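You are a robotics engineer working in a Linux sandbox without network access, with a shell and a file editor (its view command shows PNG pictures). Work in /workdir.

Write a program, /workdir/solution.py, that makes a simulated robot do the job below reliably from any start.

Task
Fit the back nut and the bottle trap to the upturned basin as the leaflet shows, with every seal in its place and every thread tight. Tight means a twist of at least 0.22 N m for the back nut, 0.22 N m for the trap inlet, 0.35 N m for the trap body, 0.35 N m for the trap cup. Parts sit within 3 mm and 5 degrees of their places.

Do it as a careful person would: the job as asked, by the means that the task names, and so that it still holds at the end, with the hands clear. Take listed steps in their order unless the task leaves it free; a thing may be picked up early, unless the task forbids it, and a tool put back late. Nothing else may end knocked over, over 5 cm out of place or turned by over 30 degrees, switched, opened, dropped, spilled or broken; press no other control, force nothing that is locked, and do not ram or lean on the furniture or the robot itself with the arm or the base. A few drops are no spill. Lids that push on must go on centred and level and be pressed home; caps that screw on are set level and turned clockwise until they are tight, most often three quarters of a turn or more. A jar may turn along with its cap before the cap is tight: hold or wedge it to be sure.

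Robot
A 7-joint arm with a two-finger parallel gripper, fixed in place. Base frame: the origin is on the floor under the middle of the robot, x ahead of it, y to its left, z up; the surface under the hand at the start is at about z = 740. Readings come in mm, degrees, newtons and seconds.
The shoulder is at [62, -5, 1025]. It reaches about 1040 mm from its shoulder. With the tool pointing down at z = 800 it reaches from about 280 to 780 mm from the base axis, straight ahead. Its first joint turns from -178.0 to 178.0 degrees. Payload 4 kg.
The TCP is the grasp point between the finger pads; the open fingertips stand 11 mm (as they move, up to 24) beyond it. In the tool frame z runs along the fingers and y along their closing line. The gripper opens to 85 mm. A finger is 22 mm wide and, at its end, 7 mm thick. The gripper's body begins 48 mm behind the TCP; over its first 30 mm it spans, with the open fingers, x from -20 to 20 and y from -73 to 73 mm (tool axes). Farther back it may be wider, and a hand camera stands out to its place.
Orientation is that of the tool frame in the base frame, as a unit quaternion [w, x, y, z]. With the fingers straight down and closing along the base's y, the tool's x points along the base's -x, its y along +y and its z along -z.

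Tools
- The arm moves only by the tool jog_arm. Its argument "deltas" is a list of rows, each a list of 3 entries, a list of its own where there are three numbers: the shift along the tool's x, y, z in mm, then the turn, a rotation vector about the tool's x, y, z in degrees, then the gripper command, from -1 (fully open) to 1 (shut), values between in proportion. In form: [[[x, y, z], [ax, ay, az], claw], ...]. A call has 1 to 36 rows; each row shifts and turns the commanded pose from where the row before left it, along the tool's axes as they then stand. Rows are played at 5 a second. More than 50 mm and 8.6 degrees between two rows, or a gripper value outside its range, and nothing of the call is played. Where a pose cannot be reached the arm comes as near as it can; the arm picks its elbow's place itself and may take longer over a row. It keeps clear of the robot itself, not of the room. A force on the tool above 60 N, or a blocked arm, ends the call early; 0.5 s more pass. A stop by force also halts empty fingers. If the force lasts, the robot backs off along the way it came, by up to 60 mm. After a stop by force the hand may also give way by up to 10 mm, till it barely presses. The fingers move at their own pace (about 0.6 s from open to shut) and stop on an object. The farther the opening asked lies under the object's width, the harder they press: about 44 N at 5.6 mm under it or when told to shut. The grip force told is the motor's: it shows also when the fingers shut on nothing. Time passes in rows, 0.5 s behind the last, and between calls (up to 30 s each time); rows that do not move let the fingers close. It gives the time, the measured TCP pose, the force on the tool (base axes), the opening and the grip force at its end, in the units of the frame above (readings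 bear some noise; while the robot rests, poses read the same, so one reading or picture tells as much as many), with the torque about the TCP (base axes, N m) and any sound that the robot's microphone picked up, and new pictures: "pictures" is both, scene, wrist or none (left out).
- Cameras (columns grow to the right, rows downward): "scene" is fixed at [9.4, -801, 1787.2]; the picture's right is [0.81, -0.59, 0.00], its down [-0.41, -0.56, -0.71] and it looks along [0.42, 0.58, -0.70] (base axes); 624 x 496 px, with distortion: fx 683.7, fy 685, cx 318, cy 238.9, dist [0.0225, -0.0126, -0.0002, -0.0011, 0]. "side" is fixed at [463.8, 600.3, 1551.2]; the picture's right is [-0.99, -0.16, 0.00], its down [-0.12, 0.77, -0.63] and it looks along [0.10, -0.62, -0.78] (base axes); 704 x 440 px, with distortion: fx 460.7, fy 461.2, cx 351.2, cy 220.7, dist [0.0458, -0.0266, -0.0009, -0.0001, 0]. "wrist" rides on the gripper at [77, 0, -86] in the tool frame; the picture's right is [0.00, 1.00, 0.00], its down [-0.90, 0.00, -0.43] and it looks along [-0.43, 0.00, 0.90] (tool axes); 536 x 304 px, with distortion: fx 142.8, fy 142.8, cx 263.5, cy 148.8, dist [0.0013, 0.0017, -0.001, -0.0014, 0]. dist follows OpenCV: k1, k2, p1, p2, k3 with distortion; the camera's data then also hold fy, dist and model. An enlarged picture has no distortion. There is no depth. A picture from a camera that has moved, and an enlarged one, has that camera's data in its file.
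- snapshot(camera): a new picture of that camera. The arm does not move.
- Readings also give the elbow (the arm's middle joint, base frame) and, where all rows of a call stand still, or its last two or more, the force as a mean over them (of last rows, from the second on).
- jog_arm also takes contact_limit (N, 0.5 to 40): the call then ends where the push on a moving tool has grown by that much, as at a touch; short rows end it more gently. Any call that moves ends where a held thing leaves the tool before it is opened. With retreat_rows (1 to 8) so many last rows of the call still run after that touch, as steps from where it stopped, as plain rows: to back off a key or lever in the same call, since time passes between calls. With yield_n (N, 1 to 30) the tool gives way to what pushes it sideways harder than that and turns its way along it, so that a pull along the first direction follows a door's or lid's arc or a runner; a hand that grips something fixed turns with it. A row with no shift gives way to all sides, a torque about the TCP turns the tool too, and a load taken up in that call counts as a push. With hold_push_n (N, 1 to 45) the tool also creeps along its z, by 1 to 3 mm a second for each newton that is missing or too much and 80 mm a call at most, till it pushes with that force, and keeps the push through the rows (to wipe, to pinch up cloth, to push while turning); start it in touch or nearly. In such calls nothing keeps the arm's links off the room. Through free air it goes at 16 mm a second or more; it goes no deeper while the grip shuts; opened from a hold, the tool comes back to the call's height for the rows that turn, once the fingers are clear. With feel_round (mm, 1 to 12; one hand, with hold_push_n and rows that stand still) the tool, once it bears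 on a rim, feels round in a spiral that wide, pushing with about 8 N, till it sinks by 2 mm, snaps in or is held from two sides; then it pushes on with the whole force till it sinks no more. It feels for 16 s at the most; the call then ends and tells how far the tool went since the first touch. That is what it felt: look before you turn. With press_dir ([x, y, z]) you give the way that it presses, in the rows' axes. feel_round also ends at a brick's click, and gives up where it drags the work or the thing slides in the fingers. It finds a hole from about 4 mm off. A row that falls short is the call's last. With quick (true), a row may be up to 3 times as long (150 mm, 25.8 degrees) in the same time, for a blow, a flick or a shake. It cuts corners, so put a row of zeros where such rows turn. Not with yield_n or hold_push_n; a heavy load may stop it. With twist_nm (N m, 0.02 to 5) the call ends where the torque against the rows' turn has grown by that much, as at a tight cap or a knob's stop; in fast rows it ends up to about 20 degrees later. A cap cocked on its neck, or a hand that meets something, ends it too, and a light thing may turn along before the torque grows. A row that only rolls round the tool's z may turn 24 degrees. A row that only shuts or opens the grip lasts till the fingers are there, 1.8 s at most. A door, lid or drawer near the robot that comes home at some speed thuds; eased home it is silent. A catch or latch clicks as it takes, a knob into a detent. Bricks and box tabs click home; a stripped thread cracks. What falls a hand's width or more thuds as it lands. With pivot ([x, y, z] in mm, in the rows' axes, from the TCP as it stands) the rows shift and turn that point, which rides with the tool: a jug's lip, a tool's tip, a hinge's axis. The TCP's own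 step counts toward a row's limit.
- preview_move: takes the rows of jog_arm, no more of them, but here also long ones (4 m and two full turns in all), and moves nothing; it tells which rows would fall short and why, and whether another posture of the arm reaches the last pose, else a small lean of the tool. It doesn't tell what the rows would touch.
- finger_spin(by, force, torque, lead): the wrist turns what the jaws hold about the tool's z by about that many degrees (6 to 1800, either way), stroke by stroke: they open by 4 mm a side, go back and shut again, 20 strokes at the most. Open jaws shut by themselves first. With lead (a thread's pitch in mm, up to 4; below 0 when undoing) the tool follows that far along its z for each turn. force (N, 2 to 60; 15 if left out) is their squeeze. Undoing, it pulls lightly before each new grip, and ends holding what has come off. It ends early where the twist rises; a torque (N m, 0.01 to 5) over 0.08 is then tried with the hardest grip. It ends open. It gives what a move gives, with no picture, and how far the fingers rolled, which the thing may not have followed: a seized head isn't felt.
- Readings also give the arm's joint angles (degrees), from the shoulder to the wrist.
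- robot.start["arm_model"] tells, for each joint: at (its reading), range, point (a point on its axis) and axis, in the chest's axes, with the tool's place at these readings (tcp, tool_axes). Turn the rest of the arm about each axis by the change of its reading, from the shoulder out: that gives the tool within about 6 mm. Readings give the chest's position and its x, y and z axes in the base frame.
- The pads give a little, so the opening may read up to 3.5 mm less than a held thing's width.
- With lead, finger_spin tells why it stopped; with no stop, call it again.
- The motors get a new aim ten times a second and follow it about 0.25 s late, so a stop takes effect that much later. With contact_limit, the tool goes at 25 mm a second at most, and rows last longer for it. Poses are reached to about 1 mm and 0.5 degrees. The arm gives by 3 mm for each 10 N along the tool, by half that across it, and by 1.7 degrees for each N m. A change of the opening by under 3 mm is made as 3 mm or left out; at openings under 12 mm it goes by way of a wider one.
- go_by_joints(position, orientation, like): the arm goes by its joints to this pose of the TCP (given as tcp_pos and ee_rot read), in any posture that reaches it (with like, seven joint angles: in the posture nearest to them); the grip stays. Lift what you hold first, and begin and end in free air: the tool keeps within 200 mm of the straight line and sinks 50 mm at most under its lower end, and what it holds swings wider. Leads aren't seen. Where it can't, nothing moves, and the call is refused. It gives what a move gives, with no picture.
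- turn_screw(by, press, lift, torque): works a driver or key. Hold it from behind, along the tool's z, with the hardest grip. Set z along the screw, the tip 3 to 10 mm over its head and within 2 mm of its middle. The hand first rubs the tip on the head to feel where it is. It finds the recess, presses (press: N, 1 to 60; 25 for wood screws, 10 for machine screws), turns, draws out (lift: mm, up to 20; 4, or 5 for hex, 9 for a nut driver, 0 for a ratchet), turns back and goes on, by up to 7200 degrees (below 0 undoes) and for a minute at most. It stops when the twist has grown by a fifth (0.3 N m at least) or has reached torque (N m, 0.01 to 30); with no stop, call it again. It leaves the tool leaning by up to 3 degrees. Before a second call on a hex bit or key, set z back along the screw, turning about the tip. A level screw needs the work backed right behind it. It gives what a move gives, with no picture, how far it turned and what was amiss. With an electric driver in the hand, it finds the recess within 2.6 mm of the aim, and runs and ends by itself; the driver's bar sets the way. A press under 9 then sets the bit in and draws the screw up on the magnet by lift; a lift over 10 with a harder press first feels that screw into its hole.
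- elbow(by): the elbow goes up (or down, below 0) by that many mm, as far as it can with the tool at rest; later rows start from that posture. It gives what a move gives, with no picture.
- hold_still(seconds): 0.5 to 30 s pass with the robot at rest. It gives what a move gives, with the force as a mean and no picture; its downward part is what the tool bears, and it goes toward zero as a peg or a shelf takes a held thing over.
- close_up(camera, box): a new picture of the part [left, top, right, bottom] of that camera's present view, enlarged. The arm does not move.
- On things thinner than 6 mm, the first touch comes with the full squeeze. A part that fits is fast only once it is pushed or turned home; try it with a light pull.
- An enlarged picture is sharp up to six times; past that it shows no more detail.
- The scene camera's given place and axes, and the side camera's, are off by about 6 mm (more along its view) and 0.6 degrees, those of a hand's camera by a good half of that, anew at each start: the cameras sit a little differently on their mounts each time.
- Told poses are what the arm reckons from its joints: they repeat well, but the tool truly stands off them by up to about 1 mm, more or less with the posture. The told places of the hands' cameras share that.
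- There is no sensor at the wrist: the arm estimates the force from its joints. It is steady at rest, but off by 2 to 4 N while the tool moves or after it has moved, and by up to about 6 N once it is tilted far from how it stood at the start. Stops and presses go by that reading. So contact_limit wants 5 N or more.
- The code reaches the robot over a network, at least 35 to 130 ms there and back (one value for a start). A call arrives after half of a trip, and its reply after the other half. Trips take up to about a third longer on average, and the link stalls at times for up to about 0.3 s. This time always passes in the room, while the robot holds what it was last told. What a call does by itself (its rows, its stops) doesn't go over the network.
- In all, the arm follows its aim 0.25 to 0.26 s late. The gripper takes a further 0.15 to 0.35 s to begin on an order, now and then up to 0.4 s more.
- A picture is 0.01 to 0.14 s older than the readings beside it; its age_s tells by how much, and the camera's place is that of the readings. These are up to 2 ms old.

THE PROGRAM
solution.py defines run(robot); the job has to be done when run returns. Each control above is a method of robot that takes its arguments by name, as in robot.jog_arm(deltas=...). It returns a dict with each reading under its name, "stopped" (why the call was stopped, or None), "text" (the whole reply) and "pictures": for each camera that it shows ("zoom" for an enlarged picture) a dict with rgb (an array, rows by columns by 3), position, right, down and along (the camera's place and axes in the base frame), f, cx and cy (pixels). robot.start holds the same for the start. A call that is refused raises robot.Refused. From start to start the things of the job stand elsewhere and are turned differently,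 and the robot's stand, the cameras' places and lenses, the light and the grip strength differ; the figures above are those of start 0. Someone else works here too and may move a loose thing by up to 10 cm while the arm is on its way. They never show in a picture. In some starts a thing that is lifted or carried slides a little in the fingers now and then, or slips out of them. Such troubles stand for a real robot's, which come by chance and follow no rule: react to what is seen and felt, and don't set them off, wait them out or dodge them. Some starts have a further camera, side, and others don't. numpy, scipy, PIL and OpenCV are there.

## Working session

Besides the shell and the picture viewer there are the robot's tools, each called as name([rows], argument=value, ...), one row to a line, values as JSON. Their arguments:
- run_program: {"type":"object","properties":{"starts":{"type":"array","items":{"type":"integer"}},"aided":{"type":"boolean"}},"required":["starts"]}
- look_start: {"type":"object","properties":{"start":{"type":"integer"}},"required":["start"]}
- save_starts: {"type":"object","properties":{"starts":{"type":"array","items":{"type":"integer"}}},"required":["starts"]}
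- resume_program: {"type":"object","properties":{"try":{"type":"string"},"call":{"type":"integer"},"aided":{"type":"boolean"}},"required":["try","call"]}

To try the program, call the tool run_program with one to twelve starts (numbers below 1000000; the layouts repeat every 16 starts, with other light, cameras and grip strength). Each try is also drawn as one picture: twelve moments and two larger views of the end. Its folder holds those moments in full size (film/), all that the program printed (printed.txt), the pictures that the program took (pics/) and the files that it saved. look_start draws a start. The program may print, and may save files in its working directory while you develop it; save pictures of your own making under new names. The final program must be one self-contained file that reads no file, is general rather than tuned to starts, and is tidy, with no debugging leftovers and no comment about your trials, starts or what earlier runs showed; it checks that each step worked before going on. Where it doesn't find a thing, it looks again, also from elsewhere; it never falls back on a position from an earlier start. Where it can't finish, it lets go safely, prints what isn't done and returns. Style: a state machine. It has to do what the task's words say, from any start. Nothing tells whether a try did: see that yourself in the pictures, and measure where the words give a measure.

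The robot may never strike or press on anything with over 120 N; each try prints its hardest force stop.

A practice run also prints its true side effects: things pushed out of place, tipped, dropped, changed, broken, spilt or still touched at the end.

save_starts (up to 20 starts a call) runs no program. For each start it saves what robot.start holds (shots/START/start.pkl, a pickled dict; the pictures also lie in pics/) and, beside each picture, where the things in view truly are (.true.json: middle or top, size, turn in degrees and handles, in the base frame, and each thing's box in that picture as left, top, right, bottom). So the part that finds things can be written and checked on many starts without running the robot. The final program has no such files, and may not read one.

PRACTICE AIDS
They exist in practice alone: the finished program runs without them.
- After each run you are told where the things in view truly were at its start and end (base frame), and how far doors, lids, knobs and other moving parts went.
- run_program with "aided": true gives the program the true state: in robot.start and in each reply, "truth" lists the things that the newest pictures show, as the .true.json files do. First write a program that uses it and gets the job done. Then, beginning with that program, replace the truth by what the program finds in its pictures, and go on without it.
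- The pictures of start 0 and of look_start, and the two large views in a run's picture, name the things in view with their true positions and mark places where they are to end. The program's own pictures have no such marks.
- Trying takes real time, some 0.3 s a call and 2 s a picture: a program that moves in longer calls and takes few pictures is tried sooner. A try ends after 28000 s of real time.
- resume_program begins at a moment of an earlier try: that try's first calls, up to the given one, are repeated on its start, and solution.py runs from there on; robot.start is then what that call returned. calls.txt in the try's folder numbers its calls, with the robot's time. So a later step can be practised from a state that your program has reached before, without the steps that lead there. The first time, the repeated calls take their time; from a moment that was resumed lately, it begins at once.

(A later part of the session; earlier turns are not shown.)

```bash
cd /workdir; ls -la . src dev | head -120; cat src/a_geometry.py
```

```text
.:
total 48
drwxr-xr-x  8 agent agent  4096 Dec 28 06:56 .
drwxr-xr-x 22 root  root   4096 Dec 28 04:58 ..
drwxr-xr-x  2 agent agent  4096 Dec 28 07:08 dev
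drwxr-xr-x  2 agent agent  4096 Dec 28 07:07 pics
drwxr-xr-x 56 agent agent  4096 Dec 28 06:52 runs
drwxr-xr-x 34 agent agent  4096 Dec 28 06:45 shots
-rw-r--r--  1 agent agent 11799 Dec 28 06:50 solution.py
drwxr-xr-x  2 agent agent  4096 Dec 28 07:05 src
drwxr-xr-x  3 agent agent  4096 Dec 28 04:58 start0

dev:
total 164
drwxr-xr-x 2 agent agent 4096 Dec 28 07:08 .
drwxr-xr-x 8 agent agent 4096 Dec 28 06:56 ..
-rw-r--r-- 1 agent agent 3578 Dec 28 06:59 cal.pkl
lrwxrwxrwx 1 agent agent   18 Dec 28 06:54 d0 -> ../runs/028_start0
lrwxrwxrwx 1 agent agent   18 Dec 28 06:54 d1 -> ../runs/028_start1
lrwxrwxrwx 1 agent agent   19 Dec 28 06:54 d10 -> ../runs/029_start10
lrwxrwxrwx 1 agent agent   19 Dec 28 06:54 d11 -> ../runs/029_start11
lrwxrwxrwx 1 agent agent   19 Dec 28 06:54 d12 -> ../runs/029_start12
lrwxrwxrwx 1 agent agent   19 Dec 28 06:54 d13 -> ../runs/029_start13
lrwxrwxrwx 1 agent agent   19 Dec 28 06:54 d14 -> ../runs/029_start14
lrwxrwxrwx 1 agent agent   19 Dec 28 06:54 d15 -> ../runs/029_start15
lrwxrwxrwx 1 agent agent   18 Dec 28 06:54 d2 -> ../runs/028_start2
lrwxrwxrwx 1 agent agent   18 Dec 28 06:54 d3 -> ../runs/028_start3
lrwxrwxrwx 1 agent agent   18 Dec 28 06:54 d4 -> ../runs/028_start4
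lrwxrwxrwx 1 agent agent   18 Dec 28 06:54 d5 -> ../runs/028_start5
lrwxrwxrwx 1 agent agent   18 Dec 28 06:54 d6 -> ../runs/028_start6
lrwxrwxrwx 1 agent agent   18 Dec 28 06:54 d7 -> ../runs/028_start7
lrwxrwxrwx 1 agent agent   18 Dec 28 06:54 d8 -> ../runs/029_start8
lrwxrwxrwx 1 agent agent   18 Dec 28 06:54 d9 -> ../runs/029_start9
-rw-r--r-- 1 agent agent  989 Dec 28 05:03 e1.py
-rw-r--r-- 1 agent agent 2636 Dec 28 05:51 e10.py
-rw-r--r-- 1 agent agent 1693 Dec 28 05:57 e11.py
-rw-r--r-- 1 agent agent 2056 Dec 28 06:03 e12.py
-rw-r--r-- 1 agent agent 1676 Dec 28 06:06 e13.py
-rw-r--r-- 1 agent agent  635 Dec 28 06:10 e14.py
-rw-r--r-- 1 agent agent 3139 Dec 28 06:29 e15.py
-rw-r--r-- 1 agent agent 1958 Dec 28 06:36 e16.py
-rw-r--r-- 1 agent agent 2906 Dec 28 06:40 e17.py
-rw-r--r-- 1 agent agent 1395 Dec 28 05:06 e2.py
-rw-r--r-- 1 agent agent 3458 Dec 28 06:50 e20.py
-rw-r--r-- 1 agent agent 1239 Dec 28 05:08 e3.py
-rw-r--r-- 1 agent agent 1288 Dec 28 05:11 e4.py
-rw-r--r-- 1 agent agent  281 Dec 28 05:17 e5.py
-rw-r--r-- 1 agent agent 2162 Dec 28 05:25 e6.py
-rw-r--r-- 1 agent agent  384 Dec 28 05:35 e7.py
-rw-r--r-- 1 agent agent 1287 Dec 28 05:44 e8.py
-rw-r--r-- 1 agent agent 1139 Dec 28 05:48 e9.py
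-rw-r--r-- 1 agent agent 6396 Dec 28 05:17 lib0.py
-rw-r--r-- 1 agent agent 1945 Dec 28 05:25 lib1.py
-rw-r--r-- 1 agent agent  795 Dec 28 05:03 mont.py
-rw-r--r-- 1 agent agent  316 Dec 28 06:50 pk.py
-rw-r--r-- 1 agent agent  631 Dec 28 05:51 rect.py
-rw-r--r-- 1 agent agent  521 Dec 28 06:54 rectify.py
-rw-r--r-- 1 agent agent  529 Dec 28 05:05 t1.py
-rw-r--r-- 1 agent agent 1193 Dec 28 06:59 t10.py
-rw-r--r-- 1 agent agent 2157 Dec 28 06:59 t11.py
-rw-r--r-- 1 agent agent 1241 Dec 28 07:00 t12.py
-rw-r--r-- 1 agent agent 1689 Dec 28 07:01 t13.py
-rw-r--r-- 1 agent agent 1405 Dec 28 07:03 t14.py
-rw-r--r-- 1 agent agent  692 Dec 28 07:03 t15.py
-rw-r--r-- 1 agent agent 1542 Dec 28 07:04 t16.py
-rw-r--r-- 1 agent agent 1469 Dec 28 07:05 t17.py
-rw-r--r-- 1 agent agent 1072 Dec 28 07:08 t18.py
-rw-r--r-- 1 agent agent 1212 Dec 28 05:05 t2.py
-rw-r--r-- 1 agent agent 2143 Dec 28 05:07 t3.py
-rw-r--r-- 1 agent agent  722 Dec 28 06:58 vt.py

src:
total 44
drwxr-xr-x 2 agent agent 4096 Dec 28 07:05 .
drwxr-xr-x 8 agent agent 4096 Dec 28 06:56 ..
-rw-r--r-- 1 agent agent 6847 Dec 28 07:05 a_geometry.py
-rw-r--r-- 1 agent agent 4814 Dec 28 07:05 b_things.py
-rw-r--r-- 1 agent agent 8429 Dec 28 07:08 c_vision.py
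-rw-r--r-- 1 agent agent 6040 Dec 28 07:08 d_room.py
"""Fits the back nut and the bottle trap to the upturned basin.

The hand camera finds each part by fitting a solid model to the edges in its pictures. A state
machine then takes the parts in the leaflet's order: find, grasp, place, tighten, check.
Lengths are in mm and angles in degrees.
"""
import itertools
from dataclasses import dataclass
from functools import cached_property

import cv2
import numpy as np
from scipy.optimize import least_squares
from scipy.spatial.transform import Rotation

# ---------------------------------------------------------------- geometry

X, Y, Z = np.eye(3)


def unit(v):
    return v / (np.linalg.norm(v, axis=-1, keepdims=True) + 1e-9)


def level(v):
    return v * (1, 1, 0)


def wrap(angle):
    return (angle + 180) % 360 - 180


def turn(vector):
    return Rotation.from_rotvec(vector, degrees=True).as_matrix()


def heading(v):
    return np.degrees(np.arctan2(v[1], v[0]))


def towards(angle):
    return turn(angle * Z)[:, 0]


def angle_between(a, b):
    return np.degrees(np.arccos(np.clip(unit(a) @ unit(b), -1, 1)))


def swing(a, b):
    """Rotation vector of the shortest turn from direction a to direction b."""
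    return unit(np.cross(a, b)) * angle_between(a, b)


def spaced(start, end, step):
    return np.linspace(start, end, max(2, int(np.linalg.norm(np.subtract(end, start)) / step) + 2))


def grid(centre, half, step):
    """Points on a level square; the rows run along x and the columns along y."""
    ticks = np.arange(-(half // step), half // step + 1) * step
    return centre + ticks[:, None, None] * X + ticks[None, :, None] * Y


class Pose:
    """A rigid transform with position p and rotation matrix R."""

    def __init__(self, p=(0, 0, 0), R=np.eye(3)):
        self.p, self.R = np.array(p, float), np.array(R, float)

    def __matmul__(self, other):
        if isinstance(other, Pose):
            return Pose(self @ other.p, self.R @ other.R)
        return np.asarray(other) @ self.R.T + self.p

    @cached_property
    def inv(self):
        return Pose(-self.p @ self.R, self.R.T)

    @property
    def axis(self):
        return self.R[:, 2]

    @property
    def tilt(self):
        return angle_between(self.axis, Z)

    def moved(self, shift):
        return Pose(self.p + shift, self.R)

    def turned(self, vector, pivot):
        R = turn(vector)
        return Pose(pivot + R @ (self.p - pivot), R @ self.R)


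def spokes(radius, step):
    a = spaced(0, 2 * np.pi, min(step / radius, 0.5))[1:]
    return np.c_[np.cos(a), np.sin(a), 0 * a]


class Solid:
    @cached_property
    def ball(self):
        """Centre and radius of a ball that holds the solid."""
        points = self.skin(10)
        centre = (points.min(0) + points.max(0)) / 2
        return centre, np.linalg.norm(points - centre, axis=1).max() + 1


class Lathe(Solid):
    """A solid turned about the z axis of its pose from a closed profile of (radius, height) corners."""

    def __init__(self, *profile, pose=Pose()):
        self.pose = pose
        self.corners = np.array([complex(*corner) for corner in profile])
        self.sides = np.roll(self.corners, -1) - self.corners

    def gap(self, points):
        q = self.pose.inv @ points
        w = (np.hypot(q[..., 0], q[..., 1]) + 1j * q[..., 2])[..., None] - self.corners
        along = w / self.sides
        distance = np.abs(w - np.clip(along.real, 0, 1) * self.sides).min(-1)
        crossed = ((w.imag > 0) != (w.imag > self.sides.imag)) & (along.imag * self.sides.imag > 0)
        return np.where(crossed.sum(-1) % 2, -distance, distance)

    def edges(self, eye, step):
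        """Points and tangents of the rims, and of the walls' outlines as seen from eye."""
        eye = level(self.pose.inv @ eye)
        points, tangents = [], []
        for corner, side in zip(self.corners, self.sides):
            if corner.real:
                points.append(corner.real * spokes(corner.real, step) + corner.imag * Z)
                tangents.append(np.cross(Z, spokes(corner.real, step)))
            if side.imag > 3 * abs(side.real) and 0 < 1.5 * corner.real < np.linalg.norm(eye):
                half = np.degrees(np.arccos(corner.real / np.linalg.norm(eye)))
                for outward in (towards(heading(eye) + half), towards(heading(eye) - half)):
                    start, line = (w.real * outward + w.imag * Z for w in (corner, side))
                    points.append(spaced(start, start + line, step))
                    tangents.append(np.broadcast_to(unit(line), points[-1].shape))
        return self.pose @ np.vstack(points), np.vstack(tangents) @ self.pose.R.T

    def skin(self, step):
        section = np.concatenate([spaced(a, a + side, step)[:-1] for a, side in zip(self.corners, self.sides)])
        return self.pose @ np.vstack([w.real * spokes(w.real, step) + w.imag * Z for w in section if w.real > 1])


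def tube(outer, inner, bottom, top, pose=Pose()):
    return Lathe((inner, bottom), (outer, bottom), (outer, top), (inner, top), pose=pose)


@dataclass
class Block(Solid):
    """A box between two corners in the frame of its pose."""
    low: tuple
    high: tuple
    pose: Pose = Pose()

    def gap(self, points):
        q = self.pose.inv @ points
        excess = np.maximum(q - self.high, self.low - q)
        return np.linalg.norm(np.maximum(excess, 0), axis=-1) + np.minimum(excess.max(-1), 0)

    def edges(self, eye, step):
        corners = np.array(list(itertools.product(*zip(self.low, self.high))), float)
        lines = [spaced(a, b, step) for a, b in itertools.combinations(corners, 2) if np.count_nonzero(a - b) == 1]
        tangents = [np.broadcast_to(unit(line[-1] - line[0]), line.shape) for line in lines]
        return self.pose @ np.vstack(lines), np.vstack(tangents) @ self.pose.R.T

    def skin(self, step):
        q = np.array(list(itertools.product(*(spaced(a, b, step) for a, b in zip(self.low, self.high)))))
        return self.pose @ q[(np.isclose(q, self.low) | np.isclose(q, self.high)).any(1)]


def gap(solids, pose, points):
    """Signed distance from points to solids that stand at pose."""
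    local = pose.inv @ points
    return np.minimum.reduce([solid.gap(local) for solid in solids])


def skin(solids, step):
    return np.vstack([solid.skin(step) for solid in solids])


def outline(solids, pose, eye, step, screens=()):
    """Points and tangents of the edges seen from eye; screens are other (solids, pose) in the way."""
    points, tangents = map(np.vstack, zip(*(solid.edges(pose.inv @ eye, step) for solid in solids)))
    points, tangents = pose @ points, tangents @ pose.R.T
    rays = points[:, None] + unit(eye - points)[:, None] * np.r_[1:5, 5:75:2.5][:, None]
    seen = np.all([gap(*body, rays).min(1) > -0.2 for body in [(solids, pose), *screens]], axis=0)
    return points[seen], tangents[seen]
```

```bash
cd /workdir; cat src/b_things.py; cat src/c_vision.py
```

```text
# ---------------------------------------------------------------- the things of the job

@dataclass(frozen=True)
class Paint:
    """A colour relative to the basin's white: shares of red, green and blue, and a range of brightness."""
    shares: tuple = (0.335, 0.335, 0.33)
    spread: float = 0.045
    darkest: float = 0.15
    brightest: float = 9.0

    def likeness(self, rgb):
        distance = np.linalg.norm(rgb / (rgb.sum(-1, keepdims=True) + 1e-3) - self.shares, axis=-1)
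        bright = rgb.max(-1)
        return np.exp(-0.5 * (distance / self.spread) ** 2) * (bright > self.darkest) * (bright < self.brightest)


CHROME = Paint(darkest=0.05)
BRASS = Paint((0.49, 0.375, 0.135), 0.055)
WOOD = Paint((0.42, 0.34, 0.24), 0.04)


@dataclass(frozen=True, eq=False)
class Part:
    """A part in its own frame: the origin is the middle of its foot as it is fitted, and z points up."""
    name: str
    solids: tuple
    paint: Paint
    seat: float                 # height of its foot over the table once it is fitted
    grip_width: float           # its width where the fingers take it from above
    grip_level: float           # height of the fingertips over its foot in that grasp
    two_way: bool = False       # either face may be up
    torque: float = 0           # N m with which it is screwed tight; 0 for a loose fit
    run_in: float = 0           # how far its thread draws it down
    soft: bool = False
    thin: bool = False          # too limp to be held from outside, so its wall is pinched

    @cached_property
    def corners(self):
        return self.solids[0].corners

    @cached_property
    def height(self):
        return self.corners.imag.max()

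    @cached_property
    def radius(self):
        return self.corners.real.max()

    @cached_property
    def bore(self):
        return self.corners.real.min()

    @cached_property
    def middle(self):
        return self.height / 2 * Z

    @cached_property
    def skin(self):
        return skin(self.solids, 5)

    @cached_property
    def flat(self):
        return self.height < self.radius

    @cached_property
    def wall(self):
        """Points inside its wall, which show its colour from any side."""
        radius = (self.radius + self.bore) / 2
        return radius * spokes(radius, 3) + self.middle


OUTLET_LEVEL, OUTLET_REACH = 35.0, 50.0

BLACK = Part('black washer', (tube(28, 21, 0, 8),), Paint(darkest=0.1, brightest=0.36), 70, 55, 0.5, two_way=True)
WHITE = Part('white washer', (tube(28, 21, 0, 4),), Paint(darkest=0.72), 78, 55, 0, two_way=True)
NUT = Part('back nut', (Lathe((20.6, 0), (28.2, 0), (28.2, 2.5), (26.6, 3), (26.6, 15), (20.6, 15)),),
           BRASS, 82, 54, 4, torque=0.4, run_in=7)
BLUE = Part('blue seal', (Lathe((12.4, 0), (15, 0), (16.5, 7), (19.4, 7), (19.4, 11), (12.4, 11)),),
            Paint((0.17, 0.29, 0.54), 0.08), 108, 38, 3, soft=True)
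INLET = Part('trap inlet', (Lathe((21, 0), (26.8, 0), (26.8, 19), (16, 20), (16, 47), (12.8, 47), (12.8, 14), (21, 14)),),
             CHROME, 103, 54, 5, torque=0.4, run_in=7)
RED = Part('red seal', (tube(22, 16.6, 0, 5),), Paint((0.58, 0.23, 0.19), 0.07), 123, 43, 0, two_way=True, thin=True)
BODY = Part('trap body', (Lathe((16.5, 0), (27.5, 1), (27.5, 55), (24, 55), (24, 70), (21.2, 70), (21.2, 29)),
                          tube(14.5, 12, 24, OUTLET_REACH, Pose(OUTLET_LEVEL * Z, turn(90 * Y)))),
            CHROME, 128, 47.5, 56.5, torque=0.5, run_in=5)
DIP = Part('dip tube', (tube(16, 13.4, 0, 60),), Paint(darkest=0.55), 157, 31.5, 42, two_way=True)
GREEN = Part('green seal', (tube(29, 25, 0, 4),), Paint((0.24, 0.46, 0.3), 0.055), 183, 57, 0, two_way=True, thin=True)
CUP = Part('trap cup', (Lathe((25, 0), (29.1, 0), (29.1, 37), (24.5, 45.5), (0, 48), (0, 44), (25, 40)),),
           CHROME, 187, 58, 20, torque=0.5, run_in=5)
LEAFLET_ORDER = (BLACK, WHITE, NUT, BLUE, INLET, RED, BODY, DIP, GREEN, CUP)

STUB_TOP = 114.7
STUB_BORE = (tube(16.2, 0, 0, 0.01),)
STUB = tube(20.5, 16.2, 70, STUB_TOP)
CLAMPS = tuple(Block((115, -11.5, 0), (154.5, 11.5, 37), Pose(R=turn(angle * Z))) for angle in (45, 135, 225, 315))
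BASIN_MARKS = (tube(128, 0, 0, 4), STUB)
BASIN = (Lathe((0, 0), (128, 0), (128, 5), (122, 6), (114, 33), (92, 57), (52, 70), (0, 70)), STUB, *CLAMPS)
SHEET = Block((0, -210, -297), (1, 210, 0), Pose((38, 0, 265), turn(26.8 * Y)))
LEAFLET = (Block(SHEET.low, (12, 210, 0), SHEET.pose), Block((-96, -210, 0), (96, 210, 3)))
PEDESTAL_TOP = 20.0
PEDESTALS = {BLACK: (-90, -50, 0), WHITE: (0, 50, 0), RED: (-90, 50, 0), GREEN: (90, -50, 0)}
BOARD = (Block((-130, -90, 0), (130, 90, 12)),
         *(Lathe((0, 12), (ring.radius - 2.4, 12), (ring.radius - 2.4, 20), (ring.bore - 2.6, 20), (ring.bore - 2.6, 23),
                 (0, 23), pose=Pose(place)) for ring, place in PEDESTALS.items()))


# ---------------------------------------------------------------- vision

PLANAR = (1, 1, 0, 0, 0, 1)
UPRIGHT = (1, 1, 1, 0, 0, 1)
FREE = (1, 1, 1, 1, 1, 1)


class Picture:
    """An undistorted picture with its camera's pose."""

    def __init__(self, shot, correction=Pose()):
        self.rgb = shot['rgb']
        self.pose = Pose(shot['position'], np.c_[shot['right'], shot['down'], shot['along']]) @ correction
        self.f, self.centre = shot['f'], np.array([shot['cx'], shot['cy']])

    def project(self, points):
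        q = self.pose.inv @ points
        return (self.f * q[..., :2] / np.maximum(q[..., 2:], 1) + self.centre).astype(np.float32)

    def shows(self, points):
        uv = self.project(points)
        return ((uv > 2) & (uv < np.subtract(self.rgb.shape[1::-1], 3))).all(-1)

    def pixel_size(self, point):
        return (self.pose.inv @ point)[2] / self.f

    def sample(self, image, points):
        """Values of an image of this picture's size at a two-dimensional array of points."""
        return cv2.remap(image, self.project(points), None, cv2.INTER_LINEAR)

    @cached_property
    def edge_field(self):
        """Edge strength from 0 to 1 times the doubled normal direction; soft shadows are left out."""
        image = cv2.GaussianBlur(np.sqrt(self.rgb.astype(np.float32) + 10), (0, 0), 1.1)
        image = image @ np.float32([[0.33, 0.5, 0], [0.34, -0.5, 0.4], [0.33, 0, -0.4]])
        slopes = [cv2.Sobel(image, -1, *order) * 50 + 128 for order in ((1, 0), (0, 1))]
        gx, gy = [s - cv2.medianBlur(np.clip(s + 0.5, 0, 255).astype(np.uint8), 13) for s in slopes]
        doubled = cv2.GaussianBlur(np.dstack([(gx ** 2 - gy ** 2).sum(2), (2 * gx * gy).sum(2)]), (0, 0), 0.6)
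        strength = np.sqrt(np.linalg.norm(doubled, axis=2)) + 1e-3
        scale = cv2.dilate(strength, np.ones((7, 7))) + 3.5 * max(np.percentile(strength, 30), 2)
        return doubled / (strength * scale)[..., None]

    @cached_property
    def busy(self):
        """From 0 where the picture is plain to 1 at clear edges."""
        return cv2.dilate(np.clip(np.linalg.norm(self.edge_field, axis=2) * 4 - 1.8, 0, 1), np.ones((3, 3)))

    def doubled_normals(self, points, tangents):
        tx, ty = unit(self.project(points + tangents) - self.project(points)).T
        return np.c_[ty ** 2 - tx ** 2, -2 * tx * ty]

    def match(self, points, tangents, reach):
        """For each outline point: the direction across the edge, the offset of the best edge, its strength."""
        across = unit(np.cross(tangents, points - self.pose.p))
        offsets = np.linspace(-1, 1, 25) * max(reach, self.pixel_size(points.mean(0)))
        field = self.sample(self.edge_field, points[:, None] + across[:, None] * offsets[:, None])
        response = np.einsum('nkc,nc->nk', field, self.doubled_normals(points, tangents))
        response = np.maximum(cv2.blur(response, (1, 5)), 0)
        best = (response * (1 - 0.3 * np.abs(offsets) / offsets[-1])).argmax(1)
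        return across, offsets[best], response[np.arange(len(best)), best]

    def scan(self, points, tangents, shifts, spread):
        """Summed edge support of an outline for each of many shifts, and how many of its points are in view."""
        key = 'spread%d' % spread
        if key not in self.__dict__:
            angles = np.arange(12) * np.pi / 6
            maps = np.maximum(self.edge_field @ np.float32([np.cos(angles), np.sin(angles)]), 0) ** 2
            maps = np.dstack([cv2.dilate(m, np.ones((2 * spread + 1,) * 2)) for m in np.moveaxis(maps, 2, 0)])
            self.__dict__[key] = np.pad(maps, ((1, 1), (1, 1), (0, 0)), constant_values=np.nan)
        maps = self.__dict__[key]
        normals = self.doubled_normals(points, tangents)
        bins = np.rint(np.arctan2(normals[:, 1], normals[:, 0]) * 6 / np.pi).astype(int) % 12
        q = np.float32(self.pose.inv @ points) + np.float32(shifts @ self.pose.R)[:, None]
        u, v = [np.clip(self.f * q[..., k] / np.maximum(q[..., 2], 1) + self.centre[k] + 1.5, 0, maps.shape[1 - k] - 1).astype(int)
                for k in (0, 1)]
        values = maps[v, u, bins]
        return np.nansum(values, 1), np.isfinite(values).sum(1)


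def visible_edges(solids, pose, picture, step, screens):
    points, tangents = outline(solids, pose, picture.pose.p, step, screens)
    seen = picture.shows(points)
    return points[seen], tangents[seen]


def robust_solve(rows, offsets, weights, stiffness, scale):
    """Least squares that plays down the offsets that do not agree with the rest."""
    step = np.zeros(rows.shape[1])
    for attempt in range(4):
        w = weights / (1 + ((offsets - rows @ step) / (scale * (1 if attempt else 3))) ** 2)
        step = np.linalg.solve(rows.T * w @ rows + np.diag(stiffness), rows.T * w @ offsets)
    return step


def support(solids, pose, pictures, step=2.0, screens=()):
    """The share of the outline that lies on edges, and the outline's length per picture."""
    strengths = [np.zeros(1)]
    for picture in pictures:
        points, tangents = visible_edges(solids, pose, picture, step, screens)
        if len(points):
            strengths.append(picture.match(points, tangents, 0.45)[2])
    strengths = np.concatenate(strengths)
    return np.mean(strengths ** 2), len(strengths) * step / len(pictures)


def refine(solids, pose, pictures, freedom, reaches=(3, 2, 1.2, 0.8), step=2.0, screens=(), frame=np.eye(3)):
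    """Draws the outline onto the edges; freedom names the shifts and turns allowed, in the axes of frame."""
    stiffness = np.where(freedom, [0.1, 0.1, 0.1, 0.01, 0.01, 0.01], 1e9)
    for reach in reaches:
        views = [(picture, *visible_edges(solids, pose, picture, step, screens)) for picture in pictures]
        views = [(points, *picture.match(points, tangents, reach)) for picture, points, tangents in views if len(points)]
        if not views:
            break
        points, across, offsets, strengths = map(np.concatenate, zip(*views))
        pivot = points.mean(0)
        rows = np.c_[across @ frame, np.radians(np.cross(points - pivot, across)) @ frame]
        change = robust_solve(rows, offsets, strengths ** 2, stiffness, reach / 3)
        pose = pose.turned(frame @ change[3:], pivot).moved(frame @ change[:3])
    return pose


def search(solids, poses, pictures, shifts, pitch, step=4.0, screens=(), keep=3):
    """The best few of the given poses, each moved by the one of the shifts at which it finds most edges."""
    shifts = np.reshape(shifts, (-1, 3))
    found = []
    for pose in poses:
        total, count, expected = np.zeros(len(shifts)), np.zeros(len(shifts)), 1
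        for picture in pictures:
            points, tangents = outline(solids, pose, picture.pose.p, step, screens)
            if len(points):
                spread = round(0.55 * pitch * picture.f / np.linalg.norm(points.mean(0) - picture.pose.p))
                summed, seen = picture.scan(points, tangents, shifts, int(np.clip(spread, 1, 6)))
                total, count, expected = total + summed, count + seen, max(expected, len(points))
        scores = total / np.maximum(count, 0.8 * expected)
        found.append((scores.max(), pose.moved(shifts[scores.argmax()])))
    return [pose for _, pose in sorted(found, key=lambda item: -item[0])[:keep]]


def best_fit(solids, poses, pictures, freedom, reaches, step):
    """Refines each pose and returns the best with its support."""
    fits = [refine(solids, pose, pictures, freedom, reaches, step) for pose in poses]
    return max(((pose, support(solids, pose, pictures, step)[0]) for pose in fits), key=lambda fit: fit[1])


def calibrate(pictures, sightings, height):
    """From sightings of one point of known height: its place and the error of the camera's mount."""
    def misfit(x):
        place, correction = np.r_[x[:2], height], Pose(x[2:5], turn(x[5:]))
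        errors = []
        for picture, sighting in zip(pictures, sightings):
            local = picture.pose.inv @ sighting
            error = correction @ local - picture.pose.inv @ place
            errors.append(error - 0.7 * (error @ unit(local)) * unit(local))
        return np.concatenate([*errors, 0.04 * x[2:5], 0.3 * x[5:]])

    x = least_squares(misfit, np.r_[np.mean(sightings, axis=0)[:2], np.zeros(6)], loss='soft_l1', f_scale=0.4).x
    return np.r_[x[:2], height], Pose(x[2:5], turn(x[5:])), np.sqrt(np.mean(misfit(x) ** 2))
```

```bash
cd /workdir; cat src/d_room.py
```

```text
# ---------------------------------------------------------------- what is known of the room

def disc(radius, hole=-1):
    """An averaging kernel in the form of a disc or a ring; sizes in cells."""
    distance = np.linalg.norm(grid(np.zeros(3), np.ceil(radius), 1), axis=-1)
    kernel = np.float32((distance <= radius) & (distance > hole))
    return kernel / kernel.sum()


class Room:
    """Where the fixed things and the parts were last seen."""
    CELL = 4

    def __init__(self):
        self.table = 740.0
        self.basin = self.leaflet = self.board = None
        self.white = np.full(3, 175.0)
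        self.loose = {}
        self.fitted = {}

    def bodies(self, without=()):
        """Everything known, as pairs of solids and pose."""
        fixed = [(BASIN, self.basin), (LEAFLET, self.leaflet), (BOARD, self.board)]
        parts = [(part.solids, pose) for part, pose in {**self.loose, **self.fitted}.items() if part not in without]
        return [(solids, pose) for solids, pose in fixed + parts if pose is not None]

    def stack(self, without=()):
        return [(BASIN[:2], self.basin)] + [(p.solids, pose) for p, pose in self.fitted.items() if p not in without]

    def gap(self, points, without=()):
        """The least distance from any of the points to the table or to a thing."""
        least = points[:, 2].min() - self.table
        for solids, pose in self.bodies(without):
            for solid in solids:
                centre, radius = solid.ball
                near = points[np.linalg.norm(points - pose @ centre, axis=1) < radius + min(max(least, 0), 40)]
                if len(near):
                    least = min(least, solid.gap(pose.inv @ near).min())
        return least

    def goal(self, part):
        """Where a part belongs; the body's outlet points to the right, midway between two clamps."""
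        return self.basin @ Pose(part.seat * Z, turn(-90 * Z))

    def cells(self, height):
        return grid((650, 0, self.table + height), 760, self.CELL)

    def likeness(self, paint, picture):
        return np.float32(paint.likeness(picture.rgb / self.white))

    def top_view(self, paint, pictures, height):
        return np.max([picture.sample(self.likeness(paint, picture), self.cells(height)) for picture in pictures], axis=0)

    def colour_at(self, pictures, points):
        return np.median(np.vstack([p.sample(p.rgb, points[None])[0][p.shows(points)] for p in pictures]), axis=0)

    def find_basin(self, pictures):
        start = Pose((650, 0, self.table))
        poses = search(BASIN_MARKS, [start], pictures, grid(np.zeros(3), 400, 4), 4, 6)
        pose, share = best_fit(BASIN_MARKS, poses, pictures, PLANAR, (6, 4, 3), 3)
        if share < 0.2:
            return False
        turned = [pose.turned(angle * Z, pose.p) for angle in range(-44, 45, 2)]
        pose = max(turned, key=lambda candidate: support(CLAMPS, candidate, pictures, 4)[0])
        self.basin = refine((*CLAMPS, STUB), pose, pictures, PLANAR, (4, 3, 2))
        self.white = self.colour_at(pictures, self.basin @ (70 * spokes(70, 5) + 65 * Z))
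        return True

    def find_leaflet(self, pictures):
        behind = self.basin.p + 290 * X
        poses = [Pose(behind, turn(angle * Z)) for angle in np.arange(-24, 25, 1.5)]
        poses = search((SHEET,), poses, pictures, grid(np.zeros(3), 200, 5), 5, 14, keep=6)
        pose, share = best_fit((SHEET,), poses, pictures, PLANAR, (8, 5, 3), 6)
        self.leaflet = pose
        return share

    def find_board(self, pictures):
        wood = cv2.morphologyEx(np.uint8(self.top_view(WOOD, pictures, 12) > 0.5), cv2.MORPH_CLOSE, np.ones((5, 5)))
        wood = cv2.filter2D(np.float32(wood), -1, disc(80 / self.CELL))
        wood *= np.linalg.norm(self.cells(0) - self.basin.p, axis=-1) < 700
        if wood.max() < 0.4:
            return False
        centre = self.cells(0)[np.unravel_index(wood.argmax(), wood.shape)]
        poses = [Pose(centre, turn(angle * Z)) for angle in range(0, 180, 3)]
        poses = search(BOARD[:1], poses, pictures, grid(np.zeros(3), 80, 5), 5, 14)
        poses += [pose.turned(180 * Z, pose.p) for pose in poses]
        self.board, share = best_fit(BOARD, poses, pictures, PLANAR, (6, 4, 3), 4)
        return share

    def unexplained(self, picture, without):
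        """Which pixels do not belong to a known thing; the board is left in since parts lie on it."""
        mask = np.ones(picture.rgb.shape[:2], np.float32)
        for solids, pose in self.bodies(without):
            for solid in () if solids is BOARD else solids:
                points = pose @ solid.skin(25)
                uv = picture.project(points[(picture.pose.inv @ points)[:, 2] > 40])
                if len(uv) > 2:
                    cv2.fillConvexPoly(mask, cv2.convexHull(np.int32(uv)), 0)
        return cv2.erode(mask, np.ones((7, 7)))

    def likely_places(self, part, pictures):
        """Places, best first, where something of the part's colour and size stands alone and unaccounted for."""
        cells = self.cells(15 if part.flat else 28)
        cue = np.zeros(cells.shape[:2], np.float32)
        if part.flat:
            kernel = disc(part.radius / self.CELL + 0.5, part.bore / self.CELL - 0.5)
            around = disc(part.bore / self.CELL - 1)
        else:
            kernel, around = disc(28 / self.CELL), disc(80 / self.CELL, 55 / self.CELL)
        for picture in pictures:
            image = self.likeness(part.paint, picture) * picture.busy * self.unexplained(picture, [part])
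            view = picture.sample(cv2.blur(image, (2, 2)), cells)
            cue = np.maximum(cue, cv2.filter2D(view, -1, kernel) - 0.8 * cv2.filter2D(view, -1, around))
        reach = np.linalg.norm(level(cells), axis=-1)
        cue *= (reach > 280) & (reach < 1050) & (cells[..., 0] > 170)
        peaks = np.argwhere((cue == cv2.dilate(cue, np.ones((19, 19)))) & (cue > 0.06))
        return [(cells[peak], cue[peak]) for peak in sorted(map(tuple, peaks), key=lambda peak: -cue[peak])]
```

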